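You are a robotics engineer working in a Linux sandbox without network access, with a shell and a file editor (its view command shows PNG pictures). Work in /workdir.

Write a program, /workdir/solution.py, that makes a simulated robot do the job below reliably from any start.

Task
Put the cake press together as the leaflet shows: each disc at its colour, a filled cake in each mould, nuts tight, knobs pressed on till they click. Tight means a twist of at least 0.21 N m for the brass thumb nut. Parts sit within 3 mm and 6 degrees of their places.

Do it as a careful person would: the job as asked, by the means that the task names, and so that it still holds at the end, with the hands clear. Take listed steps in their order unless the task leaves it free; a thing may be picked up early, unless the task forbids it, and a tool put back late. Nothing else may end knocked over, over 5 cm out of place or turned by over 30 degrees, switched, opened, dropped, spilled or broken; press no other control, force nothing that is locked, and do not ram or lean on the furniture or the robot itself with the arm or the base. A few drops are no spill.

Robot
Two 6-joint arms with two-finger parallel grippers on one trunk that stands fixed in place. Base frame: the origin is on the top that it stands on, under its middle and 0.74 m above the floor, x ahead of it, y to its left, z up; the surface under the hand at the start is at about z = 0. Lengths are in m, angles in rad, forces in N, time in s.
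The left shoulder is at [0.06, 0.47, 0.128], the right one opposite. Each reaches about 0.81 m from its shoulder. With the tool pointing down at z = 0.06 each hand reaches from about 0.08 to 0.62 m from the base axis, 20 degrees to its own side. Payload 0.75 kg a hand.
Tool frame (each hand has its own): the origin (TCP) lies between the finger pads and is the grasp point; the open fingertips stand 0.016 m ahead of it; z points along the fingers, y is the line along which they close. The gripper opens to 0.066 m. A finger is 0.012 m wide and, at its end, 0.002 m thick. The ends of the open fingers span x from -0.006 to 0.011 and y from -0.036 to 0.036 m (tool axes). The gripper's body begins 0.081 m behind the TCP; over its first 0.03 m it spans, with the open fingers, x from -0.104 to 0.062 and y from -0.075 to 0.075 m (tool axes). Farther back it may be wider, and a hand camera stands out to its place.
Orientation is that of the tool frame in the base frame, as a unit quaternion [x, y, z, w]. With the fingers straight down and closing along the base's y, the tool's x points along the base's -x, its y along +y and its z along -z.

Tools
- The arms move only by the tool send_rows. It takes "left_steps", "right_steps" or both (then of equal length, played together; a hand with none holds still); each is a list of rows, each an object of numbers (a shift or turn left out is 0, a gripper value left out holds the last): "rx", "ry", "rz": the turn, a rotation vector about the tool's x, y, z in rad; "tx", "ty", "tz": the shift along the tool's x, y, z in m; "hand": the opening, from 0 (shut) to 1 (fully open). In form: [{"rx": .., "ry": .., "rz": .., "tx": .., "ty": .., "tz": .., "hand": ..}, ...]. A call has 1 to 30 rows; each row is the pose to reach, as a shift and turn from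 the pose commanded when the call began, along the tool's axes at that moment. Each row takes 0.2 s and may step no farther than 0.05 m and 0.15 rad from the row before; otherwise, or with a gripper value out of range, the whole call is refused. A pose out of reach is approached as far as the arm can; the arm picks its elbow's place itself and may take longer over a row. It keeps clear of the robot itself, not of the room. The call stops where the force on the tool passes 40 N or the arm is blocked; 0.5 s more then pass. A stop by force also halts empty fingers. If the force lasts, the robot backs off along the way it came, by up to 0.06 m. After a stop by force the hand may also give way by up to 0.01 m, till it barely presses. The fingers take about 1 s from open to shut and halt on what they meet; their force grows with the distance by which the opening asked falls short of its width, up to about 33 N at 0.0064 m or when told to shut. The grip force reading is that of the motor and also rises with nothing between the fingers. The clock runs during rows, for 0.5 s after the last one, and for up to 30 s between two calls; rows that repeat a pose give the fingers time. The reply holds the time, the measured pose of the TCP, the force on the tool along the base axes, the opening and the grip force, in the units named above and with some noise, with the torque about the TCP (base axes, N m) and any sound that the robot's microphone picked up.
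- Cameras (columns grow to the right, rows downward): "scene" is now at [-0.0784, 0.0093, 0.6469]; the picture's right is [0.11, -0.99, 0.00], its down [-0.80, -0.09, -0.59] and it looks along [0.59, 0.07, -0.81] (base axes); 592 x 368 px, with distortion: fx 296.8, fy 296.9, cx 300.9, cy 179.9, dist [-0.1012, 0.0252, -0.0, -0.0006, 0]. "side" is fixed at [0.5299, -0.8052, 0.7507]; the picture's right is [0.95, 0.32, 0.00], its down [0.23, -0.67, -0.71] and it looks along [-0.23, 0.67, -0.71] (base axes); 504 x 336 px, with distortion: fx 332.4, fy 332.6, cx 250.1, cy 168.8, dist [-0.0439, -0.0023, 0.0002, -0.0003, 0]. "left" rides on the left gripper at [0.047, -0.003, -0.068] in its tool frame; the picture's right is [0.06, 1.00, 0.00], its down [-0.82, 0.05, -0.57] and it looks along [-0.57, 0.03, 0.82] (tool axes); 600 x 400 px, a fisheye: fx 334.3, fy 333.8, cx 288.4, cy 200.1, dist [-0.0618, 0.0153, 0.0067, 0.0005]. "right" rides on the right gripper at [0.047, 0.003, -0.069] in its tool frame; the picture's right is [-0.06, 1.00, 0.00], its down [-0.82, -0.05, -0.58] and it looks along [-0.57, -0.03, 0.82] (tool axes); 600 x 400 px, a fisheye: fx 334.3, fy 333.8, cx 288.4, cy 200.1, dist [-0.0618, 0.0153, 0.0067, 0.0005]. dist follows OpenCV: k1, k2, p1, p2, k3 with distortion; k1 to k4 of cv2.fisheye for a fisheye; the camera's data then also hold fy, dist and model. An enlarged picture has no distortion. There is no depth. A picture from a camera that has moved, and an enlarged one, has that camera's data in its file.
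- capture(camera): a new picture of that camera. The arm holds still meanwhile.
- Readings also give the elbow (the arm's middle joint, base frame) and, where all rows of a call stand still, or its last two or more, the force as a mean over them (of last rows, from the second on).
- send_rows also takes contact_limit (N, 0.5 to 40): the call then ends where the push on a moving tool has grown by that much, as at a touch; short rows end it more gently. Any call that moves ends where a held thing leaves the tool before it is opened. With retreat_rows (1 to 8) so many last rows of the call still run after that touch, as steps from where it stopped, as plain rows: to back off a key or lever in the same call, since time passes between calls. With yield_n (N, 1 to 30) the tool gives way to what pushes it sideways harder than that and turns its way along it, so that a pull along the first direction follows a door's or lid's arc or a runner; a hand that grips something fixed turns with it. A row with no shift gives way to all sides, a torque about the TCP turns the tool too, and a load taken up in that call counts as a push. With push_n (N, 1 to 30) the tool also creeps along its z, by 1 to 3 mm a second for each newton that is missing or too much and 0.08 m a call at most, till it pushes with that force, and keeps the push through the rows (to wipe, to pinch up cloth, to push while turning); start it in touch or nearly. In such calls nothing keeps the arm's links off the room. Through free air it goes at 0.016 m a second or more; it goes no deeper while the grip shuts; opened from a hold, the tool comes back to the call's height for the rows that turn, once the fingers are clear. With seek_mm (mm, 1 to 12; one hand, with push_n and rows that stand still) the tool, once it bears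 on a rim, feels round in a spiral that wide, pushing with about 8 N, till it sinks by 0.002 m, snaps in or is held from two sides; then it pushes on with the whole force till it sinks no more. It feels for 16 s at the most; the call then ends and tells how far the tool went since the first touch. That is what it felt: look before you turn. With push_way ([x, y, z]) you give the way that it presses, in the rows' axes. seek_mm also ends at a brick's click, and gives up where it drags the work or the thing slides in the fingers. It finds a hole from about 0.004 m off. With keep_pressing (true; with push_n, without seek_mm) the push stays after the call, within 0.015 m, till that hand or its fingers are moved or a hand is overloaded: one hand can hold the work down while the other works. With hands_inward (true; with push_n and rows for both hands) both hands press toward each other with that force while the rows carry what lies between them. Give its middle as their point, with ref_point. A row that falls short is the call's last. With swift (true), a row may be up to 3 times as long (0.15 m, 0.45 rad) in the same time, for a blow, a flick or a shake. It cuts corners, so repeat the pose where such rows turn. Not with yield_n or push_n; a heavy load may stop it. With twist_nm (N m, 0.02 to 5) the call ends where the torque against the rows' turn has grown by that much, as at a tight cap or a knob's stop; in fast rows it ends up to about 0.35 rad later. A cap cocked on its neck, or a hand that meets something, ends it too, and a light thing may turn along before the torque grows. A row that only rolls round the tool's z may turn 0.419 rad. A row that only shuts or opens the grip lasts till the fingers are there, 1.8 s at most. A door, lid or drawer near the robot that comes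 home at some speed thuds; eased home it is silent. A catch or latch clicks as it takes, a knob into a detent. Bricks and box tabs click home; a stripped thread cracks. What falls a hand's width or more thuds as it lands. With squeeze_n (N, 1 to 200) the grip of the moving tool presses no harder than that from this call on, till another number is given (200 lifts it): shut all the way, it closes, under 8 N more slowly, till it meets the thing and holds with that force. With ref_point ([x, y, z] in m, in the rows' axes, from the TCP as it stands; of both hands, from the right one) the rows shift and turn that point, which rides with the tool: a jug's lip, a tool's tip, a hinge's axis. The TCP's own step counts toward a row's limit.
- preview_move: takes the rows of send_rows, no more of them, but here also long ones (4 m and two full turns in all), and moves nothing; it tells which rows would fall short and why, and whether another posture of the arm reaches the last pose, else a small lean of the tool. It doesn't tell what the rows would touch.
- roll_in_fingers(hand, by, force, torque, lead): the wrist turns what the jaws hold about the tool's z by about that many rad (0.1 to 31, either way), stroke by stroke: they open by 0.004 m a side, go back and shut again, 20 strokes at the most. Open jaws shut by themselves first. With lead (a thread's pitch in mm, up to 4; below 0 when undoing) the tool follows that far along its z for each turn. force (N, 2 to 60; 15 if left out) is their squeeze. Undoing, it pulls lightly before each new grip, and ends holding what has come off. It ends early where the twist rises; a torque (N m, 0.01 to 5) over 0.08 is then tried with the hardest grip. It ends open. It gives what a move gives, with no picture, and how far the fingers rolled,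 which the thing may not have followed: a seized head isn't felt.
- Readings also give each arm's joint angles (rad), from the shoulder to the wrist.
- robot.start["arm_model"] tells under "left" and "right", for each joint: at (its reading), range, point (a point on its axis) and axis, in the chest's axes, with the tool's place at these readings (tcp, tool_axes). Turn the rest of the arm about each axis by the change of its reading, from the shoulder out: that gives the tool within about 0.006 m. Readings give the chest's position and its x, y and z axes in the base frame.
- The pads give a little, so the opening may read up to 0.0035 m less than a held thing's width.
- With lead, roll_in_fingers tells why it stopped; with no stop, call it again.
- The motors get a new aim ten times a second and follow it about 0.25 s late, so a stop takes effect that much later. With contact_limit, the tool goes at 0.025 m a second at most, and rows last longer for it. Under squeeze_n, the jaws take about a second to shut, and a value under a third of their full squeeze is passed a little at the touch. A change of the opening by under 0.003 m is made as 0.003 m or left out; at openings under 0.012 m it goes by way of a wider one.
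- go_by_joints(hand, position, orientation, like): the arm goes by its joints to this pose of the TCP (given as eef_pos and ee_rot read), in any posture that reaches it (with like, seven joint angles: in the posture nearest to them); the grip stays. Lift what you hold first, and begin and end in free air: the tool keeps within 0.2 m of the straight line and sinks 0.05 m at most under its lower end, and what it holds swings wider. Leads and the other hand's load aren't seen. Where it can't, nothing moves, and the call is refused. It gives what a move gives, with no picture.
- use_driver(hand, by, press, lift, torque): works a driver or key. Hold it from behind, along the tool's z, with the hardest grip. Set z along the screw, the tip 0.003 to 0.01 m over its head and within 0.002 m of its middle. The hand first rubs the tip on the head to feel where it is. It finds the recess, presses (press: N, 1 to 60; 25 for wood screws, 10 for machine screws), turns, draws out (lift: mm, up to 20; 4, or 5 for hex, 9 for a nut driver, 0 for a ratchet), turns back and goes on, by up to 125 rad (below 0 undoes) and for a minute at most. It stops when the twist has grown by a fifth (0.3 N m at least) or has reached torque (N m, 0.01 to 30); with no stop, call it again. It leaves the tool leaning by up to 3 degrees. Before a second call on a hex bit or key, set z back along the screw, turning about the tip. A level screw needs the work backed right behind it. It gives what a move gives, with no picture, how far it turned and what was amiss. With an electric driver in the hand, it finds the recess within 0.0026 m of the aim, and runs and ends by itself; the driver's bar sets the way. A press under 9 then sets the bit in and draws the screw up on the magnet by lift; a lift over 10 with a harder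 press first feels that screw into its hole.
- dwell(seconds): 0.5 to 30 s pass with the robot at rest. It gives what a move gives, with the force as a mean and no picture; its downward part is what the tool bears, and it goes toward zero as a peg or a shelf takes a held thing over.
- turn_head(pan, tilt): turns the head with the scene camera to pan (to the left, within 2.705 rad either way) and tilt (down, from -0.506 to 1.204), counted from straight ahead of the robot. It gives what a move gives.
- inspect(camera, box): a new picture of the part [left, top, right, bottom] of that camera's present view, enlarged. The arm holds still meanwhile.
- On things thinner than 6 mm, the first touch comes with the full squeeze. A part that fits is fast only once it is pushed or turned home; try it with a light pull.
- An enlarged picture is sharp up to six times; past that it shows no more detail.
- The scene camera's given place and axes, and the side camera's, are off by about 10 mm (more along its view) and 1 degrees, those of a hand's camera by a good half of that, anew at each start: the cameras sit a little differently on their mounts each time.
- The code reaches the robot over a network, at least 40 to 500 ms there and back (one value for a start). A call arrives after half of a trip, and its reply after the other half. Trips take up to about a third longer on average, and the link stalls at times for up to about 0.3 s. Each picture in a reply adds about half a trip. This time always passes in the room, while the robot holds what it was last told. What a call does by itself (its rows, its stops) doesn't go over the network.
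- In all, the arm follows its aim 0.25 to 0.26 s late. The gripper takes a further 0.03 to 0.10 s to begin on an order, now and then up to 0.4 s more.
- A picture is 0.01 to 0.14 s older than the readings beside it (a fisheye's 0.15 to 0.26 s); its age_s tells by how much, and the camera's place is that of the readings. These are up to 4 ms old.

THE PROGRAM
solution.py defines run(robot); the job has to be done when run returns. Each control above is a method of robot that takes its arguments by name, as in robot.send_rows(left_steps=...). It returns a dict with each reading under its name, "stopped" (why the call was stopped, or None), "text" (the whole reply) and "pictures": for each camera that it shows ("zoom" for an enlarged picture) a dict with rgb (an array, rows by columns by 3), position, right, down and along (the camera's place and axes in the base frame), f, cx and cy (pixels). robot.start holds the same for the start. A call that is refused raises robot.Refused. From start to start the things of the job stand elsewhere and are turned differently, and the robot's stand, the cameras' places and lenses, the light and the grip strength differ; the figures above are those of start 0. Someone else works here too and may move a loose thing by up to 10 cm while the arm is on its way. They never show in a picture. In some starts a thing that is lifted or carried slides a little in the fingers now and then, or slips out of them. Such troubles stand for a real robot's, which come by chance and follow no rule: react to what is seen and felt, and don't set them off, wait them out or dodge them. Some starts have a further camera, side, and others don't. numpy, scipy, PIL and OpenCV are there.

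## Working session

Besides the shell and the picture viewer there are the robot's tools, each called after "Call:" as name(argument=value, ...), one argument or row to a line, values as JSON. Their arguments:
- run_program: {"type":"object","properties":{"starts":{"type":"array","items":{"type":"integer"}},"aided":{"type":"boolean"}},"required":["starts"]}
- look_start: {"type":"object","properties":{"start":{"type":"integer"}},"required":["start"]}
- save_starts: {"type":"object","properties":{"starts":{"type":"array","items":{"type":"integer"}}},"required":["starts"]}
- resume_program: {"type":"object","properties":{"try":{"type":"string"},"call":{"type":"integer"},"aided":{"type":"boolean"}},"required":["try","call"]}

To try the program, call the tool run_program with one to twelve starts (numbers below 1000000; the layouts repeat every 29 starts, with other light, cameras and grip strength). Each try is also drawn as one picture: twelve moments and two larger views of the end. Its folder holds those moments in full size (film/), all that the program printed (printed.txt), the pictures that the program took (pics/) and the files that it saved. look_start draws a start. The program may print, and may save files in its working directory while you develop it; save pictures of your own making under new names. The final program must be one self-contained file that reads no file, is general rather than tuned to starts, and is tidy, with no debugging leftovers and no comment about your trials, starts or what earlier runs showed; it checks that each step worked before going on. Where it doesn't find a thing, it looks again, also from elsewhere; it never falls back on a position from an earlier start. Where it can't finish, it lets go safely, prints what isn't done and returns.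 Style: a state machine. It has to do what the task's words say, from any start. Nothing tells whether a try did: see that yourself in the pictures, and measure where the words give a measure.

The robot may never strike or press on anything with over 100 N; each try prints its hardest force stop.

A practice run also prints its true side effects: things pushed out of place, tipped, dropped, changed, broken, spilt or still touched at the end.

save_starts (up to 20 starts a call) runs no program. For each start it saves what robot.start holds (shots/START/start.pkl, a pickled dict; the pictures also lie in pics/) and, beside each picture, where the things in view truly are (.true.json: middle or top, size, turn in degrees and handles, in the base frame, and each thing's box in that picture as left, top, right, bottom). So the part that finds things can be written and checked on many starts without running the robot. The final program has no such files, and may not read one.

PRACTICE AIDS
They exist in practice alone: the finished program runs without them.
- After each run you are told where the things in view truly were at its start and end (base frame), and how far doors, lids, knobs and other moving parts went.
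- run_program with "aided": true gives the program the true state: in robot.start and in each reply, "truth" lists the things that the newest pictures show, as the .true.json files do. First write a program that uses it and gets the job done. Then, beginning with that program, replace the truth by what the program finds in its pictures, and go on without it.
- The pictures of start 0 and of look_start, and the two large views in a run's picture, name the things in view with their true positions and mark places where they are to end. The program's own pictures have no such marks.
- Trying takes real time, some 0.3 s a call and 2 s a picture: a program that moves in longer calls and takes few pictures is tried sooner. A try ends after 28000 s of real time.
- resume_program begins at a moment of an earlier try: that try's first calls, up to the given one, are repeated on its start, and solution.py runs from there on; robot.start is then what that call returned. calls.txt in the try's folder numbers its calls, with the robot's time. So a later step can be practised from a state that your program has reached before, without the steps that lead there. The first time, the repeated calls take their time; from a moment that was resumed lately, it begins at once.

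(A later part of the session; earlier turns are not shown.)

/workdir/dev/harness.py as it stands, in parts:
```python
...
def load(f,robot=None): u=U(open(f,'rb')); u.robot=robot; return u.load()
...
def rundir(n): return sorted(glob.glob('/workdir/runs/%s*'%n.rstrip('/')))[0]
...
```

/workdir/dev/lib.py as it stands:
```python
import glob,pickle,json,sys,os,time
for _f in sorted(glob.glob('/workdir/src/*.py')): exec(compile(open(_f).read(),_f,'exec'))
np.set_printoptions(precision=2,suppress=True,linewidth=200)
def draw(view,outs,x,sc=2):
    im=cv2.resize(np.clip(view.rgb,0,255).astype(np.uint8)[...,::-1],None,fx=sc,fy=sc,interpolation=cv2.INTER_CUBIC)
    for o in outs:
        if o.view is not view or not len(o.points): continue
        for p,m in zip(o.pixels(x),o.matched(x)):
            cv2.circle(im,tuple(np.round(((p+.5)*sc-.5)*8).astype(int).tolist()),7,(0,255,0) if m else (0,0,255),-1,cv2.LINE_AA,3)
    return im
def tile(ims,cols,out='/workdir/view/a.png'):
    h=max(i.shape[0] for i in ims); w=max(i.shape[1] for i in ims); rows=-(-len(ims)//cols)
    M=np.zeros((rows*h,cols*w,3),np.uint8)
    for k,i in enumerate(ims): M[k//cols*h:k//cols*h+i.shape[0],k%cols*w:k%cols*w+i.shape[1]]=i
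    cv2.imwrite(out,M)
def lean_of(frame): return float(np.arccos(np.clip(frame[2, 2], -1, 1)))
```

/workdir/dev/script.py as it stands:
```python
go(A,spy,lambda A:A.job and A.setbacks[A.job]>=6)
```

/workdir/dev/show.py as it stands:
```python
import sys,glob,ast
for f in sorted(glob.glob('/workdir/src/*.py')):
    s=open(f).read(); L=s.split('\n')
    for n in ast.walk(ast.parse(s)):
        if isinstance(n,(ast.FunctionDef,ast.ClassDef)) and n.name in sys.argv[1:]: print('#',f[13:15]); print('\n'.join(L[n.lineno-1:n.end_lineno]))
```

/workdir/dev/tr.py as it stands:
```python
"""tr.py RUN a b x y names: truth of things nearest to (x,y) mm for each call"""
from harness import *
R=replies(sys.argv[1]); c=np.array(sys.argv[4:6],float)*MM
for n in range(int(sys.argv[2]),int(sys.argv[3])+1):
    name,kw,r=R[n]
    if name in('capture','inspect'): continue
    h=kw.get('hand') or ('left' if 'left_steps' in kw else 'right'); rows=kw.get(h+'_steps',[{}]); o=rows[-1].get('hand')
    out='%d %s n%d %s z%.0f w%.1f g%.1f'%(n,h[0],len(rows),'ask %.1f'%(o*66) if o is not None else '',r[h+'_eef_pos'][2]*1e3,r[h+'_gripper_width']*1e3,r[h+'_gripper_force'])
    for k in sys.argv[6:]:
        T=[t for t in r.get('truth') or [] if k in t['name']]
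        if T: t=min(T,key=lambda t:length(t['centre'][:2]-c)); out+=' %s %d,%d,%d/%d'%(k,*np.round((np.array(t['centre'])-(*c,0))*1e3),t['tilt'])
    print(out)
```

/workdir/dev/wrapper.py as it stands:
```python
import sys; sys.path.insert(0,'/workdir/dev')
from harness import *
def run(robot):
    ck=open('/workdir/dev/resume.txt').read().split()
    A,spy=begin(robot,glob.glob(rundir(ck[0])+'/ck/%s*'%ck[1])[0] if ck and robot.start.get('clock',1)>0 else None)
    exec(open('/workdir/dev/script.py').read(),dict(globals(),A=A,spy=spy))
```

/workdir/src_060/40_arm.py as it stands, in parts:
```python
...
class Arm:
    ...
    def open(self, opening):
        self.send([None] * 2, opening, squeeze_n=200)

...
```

```bash
cd /workdir/dev && python - <<'E'
from harness import *
for run,px in (('061_start132',250),('061_start116',300)):
    d=rundir(run); out=[]
    for n in range(385,640):
        for f in glob.glob(d+'/pics/%03d_*.json'%n):
            if 'zoom' in f or 'true' in f: continue
            j=json.load(open(f)); p=np.array(j['position']); a=np.array(j['along']); hit=p+a*(0.05-p[2])/a[2]
            if abs(hit[0]*1e3-px)<40 and p[2]<0.22 and abs(hit[1])<.22: out.append('%s(%d,z%d)'%(os.path.basename(f)[:5],hit[1]*1e3,p[2]*1e3))
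    print(run,' '.join(out))
E
python tr.py 060_start8 1108 1153 250 -167 cake plunger mould knob | cut -c1-130
```

```text
061_start132 389_r(47,z176) 395_r(39,z167) 406_r(64,z201) 425_r(63,z201) 443_r(-29,z191) 447_r(-37,z177) 453_r(-43,z168) 463_r(-22,z201) 480_r(-22,z202) 501_r(-118,z177) 504_r(-124,z166) 512_r(-102,z199) 528_r(-103,z200) 557_r(73,z214) 589_r(-10,z215)
061_start116 386_r(-92,z166) 406_r(87,z166) 408_r(80,z157) 421_l(13,z203) 436_l(10,z203) 459_r(-7,z174) 461_r(-12,z166) 472_r(6,z200) 488_r(5,z200) 508_r(-89,z175) 511_r(-94,z166) 520_r(-75,z201) 536_r(-75,z201)
1108 l n5  z115 w29.9 g0.1 cake -1,-2,43/0 plunger -1,0,113/0 mould 0,-1,41/0 knob 0,82,171/0
1109 l n4  z116 w29.9 g0.1 cake -1,-2,43/0 plunger -1,0,113/0 mould 0,-1,41/0 knob 0,82,171/0
1110 l n4  z116 w29.9 g0.1 cake -1,-2,43/0 plunger -1,0,113/0 mould 0,-1,41/0 knob 0,82,171/0
1111 l n3  z114 w29.4 g0.0 cake -1,-2,43/0 plunger -1,0,113/0 mould 0,-1,41/0 knob 0,82,171/0
1112 l n3  z114 w29.4 g0.0 cake -1,-2,43/0 plunger -1,0,113/0 mould 0,-1,41/0 knob 0,82,171/0
1113 l n4 ask 0.0 z113 w10.8 g28.2 cake 0,-2,43/0 plunger -1,0,113/0 mould -1,0,41/0 knob 0,82,171/0
1115 r n1  z289 w31.1 g28.0 cake 0,-2,43/0 plunger -1,0,113/0 mould -1,0,41/0 knob 0,82,171/0
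1116 r n3  z289 w31.1 g28.3 cake 0,-2,43/0 plunger -1,1,113/0 mould -1,0,41/0 knob 0,82,171/0
1118 r n1  z289 w31.1 g28.2 cake 0,-2,43/0 plunger -1,1,113/0 mould -1,0,41/0 knob 0,82,171/0
1119 r n23  z286 w31.1 g28.2 cake 0,-2,43/0 plunger -1,0,113/0 mould -1,0,41/0 knob 1,0,274/0
1121 r n1  z286 w31.1 g28.2 cake 0,-2,43/0 plunger -1,0,113/0 mould -1,0,41/0 knob 1,0,274/0
1122 r n13  z208 w31.1 g27.7 cake 0,-2,43/0 plunger -1,0,113/0 mould -1,0,41/0 knob 1,-1,196/0
1124 r n6  z199 w31.1 g28.2 cake 0,-2,43/0 plunger -1,0,113/1 mould -1,0,41/0 knob 1,-1,188/0
1125 r n4  z199 w31.1 g28.2 cake 0,-2,43/0 plunger -1,0,113/1 mould -1,0,41/0 knob 0,-2,187/0
1126 r n4  z200 w31.1 g28.2 cake 0,-2,43/0 plunger -1,0,113/1 mould -1,0,41/0 knob 0,-2,188/0
1127 r n4  z198 w31.1 g28.6 cake 0,-2,43/0 plunger -1,0,113/1 mould -1,0,41/0 knob 0,-3,186/0
1128 r n4  z197 w31.1 g28.4 cake 0,-2,43/0 plunger -1,0,113/1 mould -1,0,41/0 knob -2,-2,185/0
1130 r n4  z199 w31.1 g27.9 cake 0,-2,43/0 plunger -1,0,113/1 mould -1,0,41/0 knob -1,-2,187/0
1131 r n3  z199 w31.1 g27.9 cake 0,-2,43/0 plunger -1,0,113/1 mould -1,0,41/0 knob -1,-1,187/0
1132 r n4  z200 w31.1 g28.5 cake 0,-2,43/0 plunger -1,0,113/1 mould -1,0,41/0 knob 0,-2,188/0
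1133 r n7  z184 w31.1 g28.1 cake 0,-2,43/0 plunger -1,0,113/1 mould -1,0,41/0 knob -2,0,173/0
1134 r n2 ask 44.0 z184 w43.9 g0.0 cake 0,-2,43/0 plunger -1,0,113/1 mould -1,0,41/0 knob -2,0,173/1
1135 r n9  z215 w43.9 g0.0 cake 0,-2,43/0 plunger -1,0,113/1 mould -1,0,41/0 knob -2,0,173/1
1137 r n2 ask 13.0 z215 w13.1 g0.0 cake 0,-2,43/0 plunger -1,0,113/1 mould -1,0,41/0 knob -2,0,173/1
1138 r n6  z207 w13.1 g0.0 cake 0,-2,43/0 plunger -1,0,113/1 mould -1,0,41/0 knob -2,0,173/1
1139 r n6  z201 w13.1 g0.1 cake 0,-2,43/0 plunger -1,0,113/1 mould -1,0,41/0 knob -2,0,172/1
1140 r n3  z201 w13.1 g0.8 cake 0,-2,43/0 plunger -1,0,113/1 mould -1,0,41/0 knob -2,0,172/1
1141 r n3  z201 w13.1 g0.0 cake 1,-2,43/0 plunger -1,0,113/1 mould -1,0,41/0 knob -2,0,172/1
1142 r n3  z201 w13.1 g0.2 cake 1,-2,43/0 plunger -1,0,113/1 mould -1,0,41/0 knob -2,0,172/1
1143 r n3  z201 w13.1 g0.3 cake 1,-2,43/0 plunger -1,0,112/1 mould 0,0,41/0 knob -2,0,172/1
1144 r n3  z201 w13.1 g0.2 cake 1,-2,43/0 plunger -1,0,112/1 mould 0,0,41/0 knob -2,0,172/1
1145 r n3  z200 w13.1 g0.7 cake 1,-1,43/0 plunger -1,0,112/1 mould 0,0,41/0 knob -2,0,171/1
1146 r n7  z215 w13.1 g0.0 cake 1,-2,43/0 plunger -1,0,113/1 mould 0,0,41/0 knob -2,0,171/1
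1147 r n2 ask 44.0 z215 w43.9 g0.0 cake 1,-2,43/0 plunger -1,0,113/1 mould 0,0,41/0 knob -2,0,171/1
1148 r n3  z215 w43.9 g0.0 cake 1,-2,43/0 plunger -1,0,113/1 mould 0,0,41/0 knob -2,0,171/1
1149 l n2 ask 30.0 z113 w29.0 g0.0 cake 1,-2,43/0 plunger -1,1,113/0 mould 0,0,41/0 knob -1,0,171/0
1151 l n2 ask 30.0 z113 w29.0 g0.1 cake 1,-2,43/0 plunger -1,1,113/0 mould 0,0,41/0 knob -1,1,171/0
1152 r n1  z216 w43.9 g0.1 cake 1,-2,43/0 plunger -1,1,113/0 mould 0,0,41/0 knob -1,1,171/0
1153 r n23  z290 w43.9 g0.1 cake 1,-2,43/0 plunger -1,1,113/0 mould 0,0,41/0 knob -1,1,171/0
```

```bash
cd /workdir/dev; cat > ../solution.py <<'E'
def run(robot):
    print([(t['name'][-5:],[round(c*1000,1) for c in t['centre'][:2]],t.get('tilt')) for t in robot.start.get('truth',[]) if any(k in t['name'] for k in('cake','mould','disc'))])
E
python - <<'E'
import cv2,numpy as np,glob
ims=[]
for r,n in (('116',520),('116',536),('132',512),('132',528)):
    im=cv2.imread(glob.glob('/workdir/runs/061_start%s/pics/%d_*.png'%(r,n))[0])[50:250,180:380]; im=cv2.resize(im,None,fx=1.8,fy=1.8,interpolation=cv2.INTER_CUBIC); cv2.putText(im,'%s:%d'%(r,n),(3,18),0,.6,(0,255,255),2); ims.append(im)
cv2.imwrite('/workdir/view/a.png',np.hstack(ims))
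E
```

```text
(no output)
```

View /workdir/view/a.png

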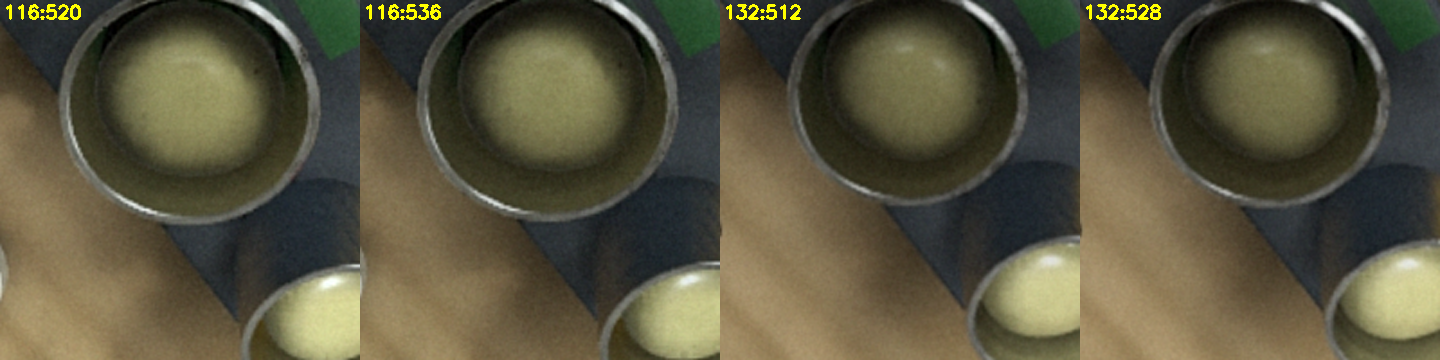

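Call:
resume_program(
  try="061_start116",
  call=536,
  aided=true,
)

```text
start 116: the program ran to its end; ended at 993 s after 0 calls; force stops 0; side effects: press plunger is still touched; picture: runs/062_start116/film.png
truly, at the start (base frame, m): red pattern disc middle [0.432, 0.083, 0.007], turned -97.0 degrees; tall ring mould middle [0.248, 0.365, 0.025], turned -105.0 degrees; filled cake middle [0.334, -0.429, 0.017], turned -94.0 degrees; plunger middle [0.3, -0.319, 0.057], turned 101.0 degrees; yellow pattern disc middle [0.472, 0.236, 0.007], turned 8.0 degrees; tall ring mould middle [0.451, 0.395, 0.025], turned 86.0 degrees; filled cake middle [0.409, -0.434, 0.017], turned -24.0 degrees; plunger middle [0.435, -0.232, 0.057], turned 94.0 degrees; green pattern disc middle [0.28, 0.243, 0.007], turned -75.0 degrees; tall ring mould middle [0.483, 0.315, 0.025], turned -84.0 degrees; filled cake middle [0.484, -0.439, 0.017], turned 46.0 degrees; plunger middle [0.429, -0.101, 0.057], turned -151.0 degrees; guide bar middle [0.208, -0.035, 0.006], turned -90.0 degrees; black knob middle [0.194, 0.19, 0.014], turned -74.0 degrees; black knob middle [0.121, 0.198, 0.014], turned 167.0 degrees; black knob middle [0.171, 0.265, 0.014], turned -103.0 degrees
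truly, at the end (base frame, m): red pattern disc middle [0.301, 0.047, 0.023], turned -94.0 degrees; tall ring mould middle [0.299, -0.117, 0.041], turned -174.0 degrees; filled cake middle [0.301, 0.048, 0.043], turned -40.0 degrees; plunger middle [0.3, 0.047, 0.113], turned 131.0 degrees; yellow pattern disc middle [0.301, -0.035, 0.023], turned 124.0 degrees; tall ring mould middle [0.301, -0.036, 0.041], turned 36.0 degrees; filled cake middle [0.3, -0.115, 0.043], turned 29.0 degrees; plunger middle [0.301, -0.036, 0.126], turned 124.0 degrees; green pattern disc middle [0.299, -0.117, 0.023], turned -174.0 degrees; tall ring mould middle [0.301, 0.047, 0.041], turned -124.0 degrees; filled cake middle [0.3, -0.035, 0.043], turned 111.0 degrees; plunger middle [0.429, -0.101, 0.057], turned -151.0 degrees; guide bar middle [0.208, -0.035, 0.006], turned -90.0 degrees; black knob middle [0.194, 0.19, 0.014], turned -74.0 degrees; black knob middle [0.121, 0.198, 0.014], turned 167.0 degrees; black knob middle [0.171, 0.265, 0.014], turned -103.0 degrees
[(' disc', [301.0, 47.0], 0), ('mould', [299.0, -117.0], 0), (' cake', [301.0, 48.0], 0), (' disc', [301.0, -35.0], 0), ('mould', [301.0, -36.0], 0), (' cake', [300.0, -115.0], 0), (' disc', [299.0, -117.0], 0), ('mould', [301.0, 47.0], 0), (' cake', [300.0, -35.0], 0)]
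```

```bash
cd /workdir/dev && cp wrapper.py ../solution.py; python - <<'E'
import numpy as np
rng=np.random.default_rng(0)
def proj(c,m,p):
    g=c-m; l=np.linalg.norm(g); return c-g/l*max(l-p,0)
def run(scheme,R,N=3000,sd=0.5):
    out=[];cnt=[]
    for _ in range(N):
        a=rng.uniform(0,7); c=rng.uniform(0.5,3.7)*np.array([np.cos(a),np.sin(a)]); e=c+rng.normal(0,.65,2); p=2.55+rng.normal(0,.15); n=0
        w0=np.arctan2(-e[1],-e[0])
        if scheme[0]:
            for k in scheme[0]:
                m=R*np.array([np.cos(w0+k),np.sin(w0+k)])+rng.normal(0,sd,2); c=proj(c,m,p); e=proj(e,m,2.55); n+=1
        for k in range(scheme[1]):
            if np.linalg.norm(e)<0.4: break
            m=-R*e/np.linalg.norm(e)+rng.normal(0,sd,2); c=proj(c,m,p); e=proj(e,m,2.55); n+=1
        out.append(np.linalg.norm(c)); cnt.append(n)
    return 'rms %.2f p99 %.2f n %.1f'%(np.sqrt(np.mean(np.square(out))),np.percentile(out,99),np.mean(cnt))
q=np.pi/2
for name,s in dict(one=([0],0),four=([0,q,2*q,3*q],0),five=([0,q,2*q,3*q,0],0),hexa=(list(np.arange(7)*np.pi/3),0),octa=(list(np.arange(9)*np.pi/4),0),track=([],5),three_track=([0,q,-q],4),four_track=([0,q,2*q,3*q],4)).items():
    print(name,' | '.join('R%.1f '%R+run(s,R) for R in (2.0,2.3,2.55)))
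E
python show.py unit shifted upright
```

```text
one R2.0 rms 0.80 p99 1.74 n 1.0 | R2.3 rms 0.71 p99 1.55 n 1.0 | R2.5 rms 0.68 p99 1.51 n 1.0
four R2.0 rms 0.70 p99 1.50 n 4.0 | R2.3 rms 0.60 p99 1.32 n 4.0 | R2.5 rms 0.62 p99 1.39 n 4.0
five R2.0 rms 0.56 p99 1.17 n 5.0 | R2.3 rms 0.52 p99 1.17 n 5.0 | R2.5 rms 0.61 p99 1.41 n 5.0
hexa R2.0 rms 0.51 p99 1.11 n 7.0 | R2.3 rms 0.53 p99 1.22 n 7.0 | R2.5 rms 0.65 p99 1.42 n 7.0
octa R2.0 rms 0.49 p99 1.04 n 9.0 | R2.3 rms 0.55 p99 1.27 n 9.0 | R2.5 rms 0.72 p99 1.55 n 9.0
track R2.0 rms 0.48 p99 1.07 n 2.6 | R2.3 rms 0.47 p99 1.14 n 2.0 | R2.5 rms 0.45 p99 1.15 n 1.9
three_track R2.0 rms 0.40 p99 0.92 n 4.5 | R2.3 rms 0.35 p99 0.75 n 4.0 | R2.5 rms 0.33 p99 0.74 n 4.0
four_track R2.0 rms 0.40 p99 0.95 n 5.6 | R2.3 rms 0.35 p99 0.78 n 5.0 | R2.5 rms 0.32 p99 0.73 n 5.1
# 10
def upright(x, y, z=0.0, yaw=0.0):
    return pose(rotation([0, 0, yaw]), [x, y, z])
# 10
def shifted(frame, shift):
    return pose(frame[:3, :3], frame[:3, 3] + shift)
# 10
def unit(vectors):
    vectors = np.asarray(vectors, float)
    return vectors / np.maximum(length(vectors)[..., None], 1e-12)
```

```bash
cd /workdir; wc -l src/*.py; cd dev; python show.py plan_way
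```

```text
    15 src/00_head.py
    65 src/10_geometry.py
   154 src/20_shapes.py
   211 src/25_parts.py
   212 src/30_vision.py
   349 src/35_measure.py
   336 src/40_arm.py
   153 src/50_bench.py
   333 src/60_plan.py
   620 src/70_machine.py
  2448 total
# 60
def plan_way(arm, goal, obstacles):
    """Three legs of joint angles that take the tool up, across and down to the goal, no higher than needed."""
    start = arm.tool
    balls = gripper_balls(arm.opening)
    if arm.held:
        balls = np.vstack([balls, part_balls(arm.held)])
    ways = []
    for height in np.arange(max(start[2, 3], goal[2, 3]), 0.4, 0.015):
        up, down = climb(arm, start, height), climb(arm, goal, height)[::-1]
        across = np.linspace(up[-1], down[0], int(np.abs(down[0] - up[-1]).max() / 0.02) + 2)
        room = clearances(arm, across, balls, obstacles)
        ends = clearances(arm, np.vstack([up, down]), balls, obstacles)
        ways.append((min(room.min(), ends.min() + AMPLE), (up, across, down)))
        if room.min() > 1.2 * AMPLE:
            break
    room, way = max(ways, key=lambda way: way[0])
    if room < 0.006:
        raise Setback(f"no clear way for the {arm.hand} arm")
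    return way
```

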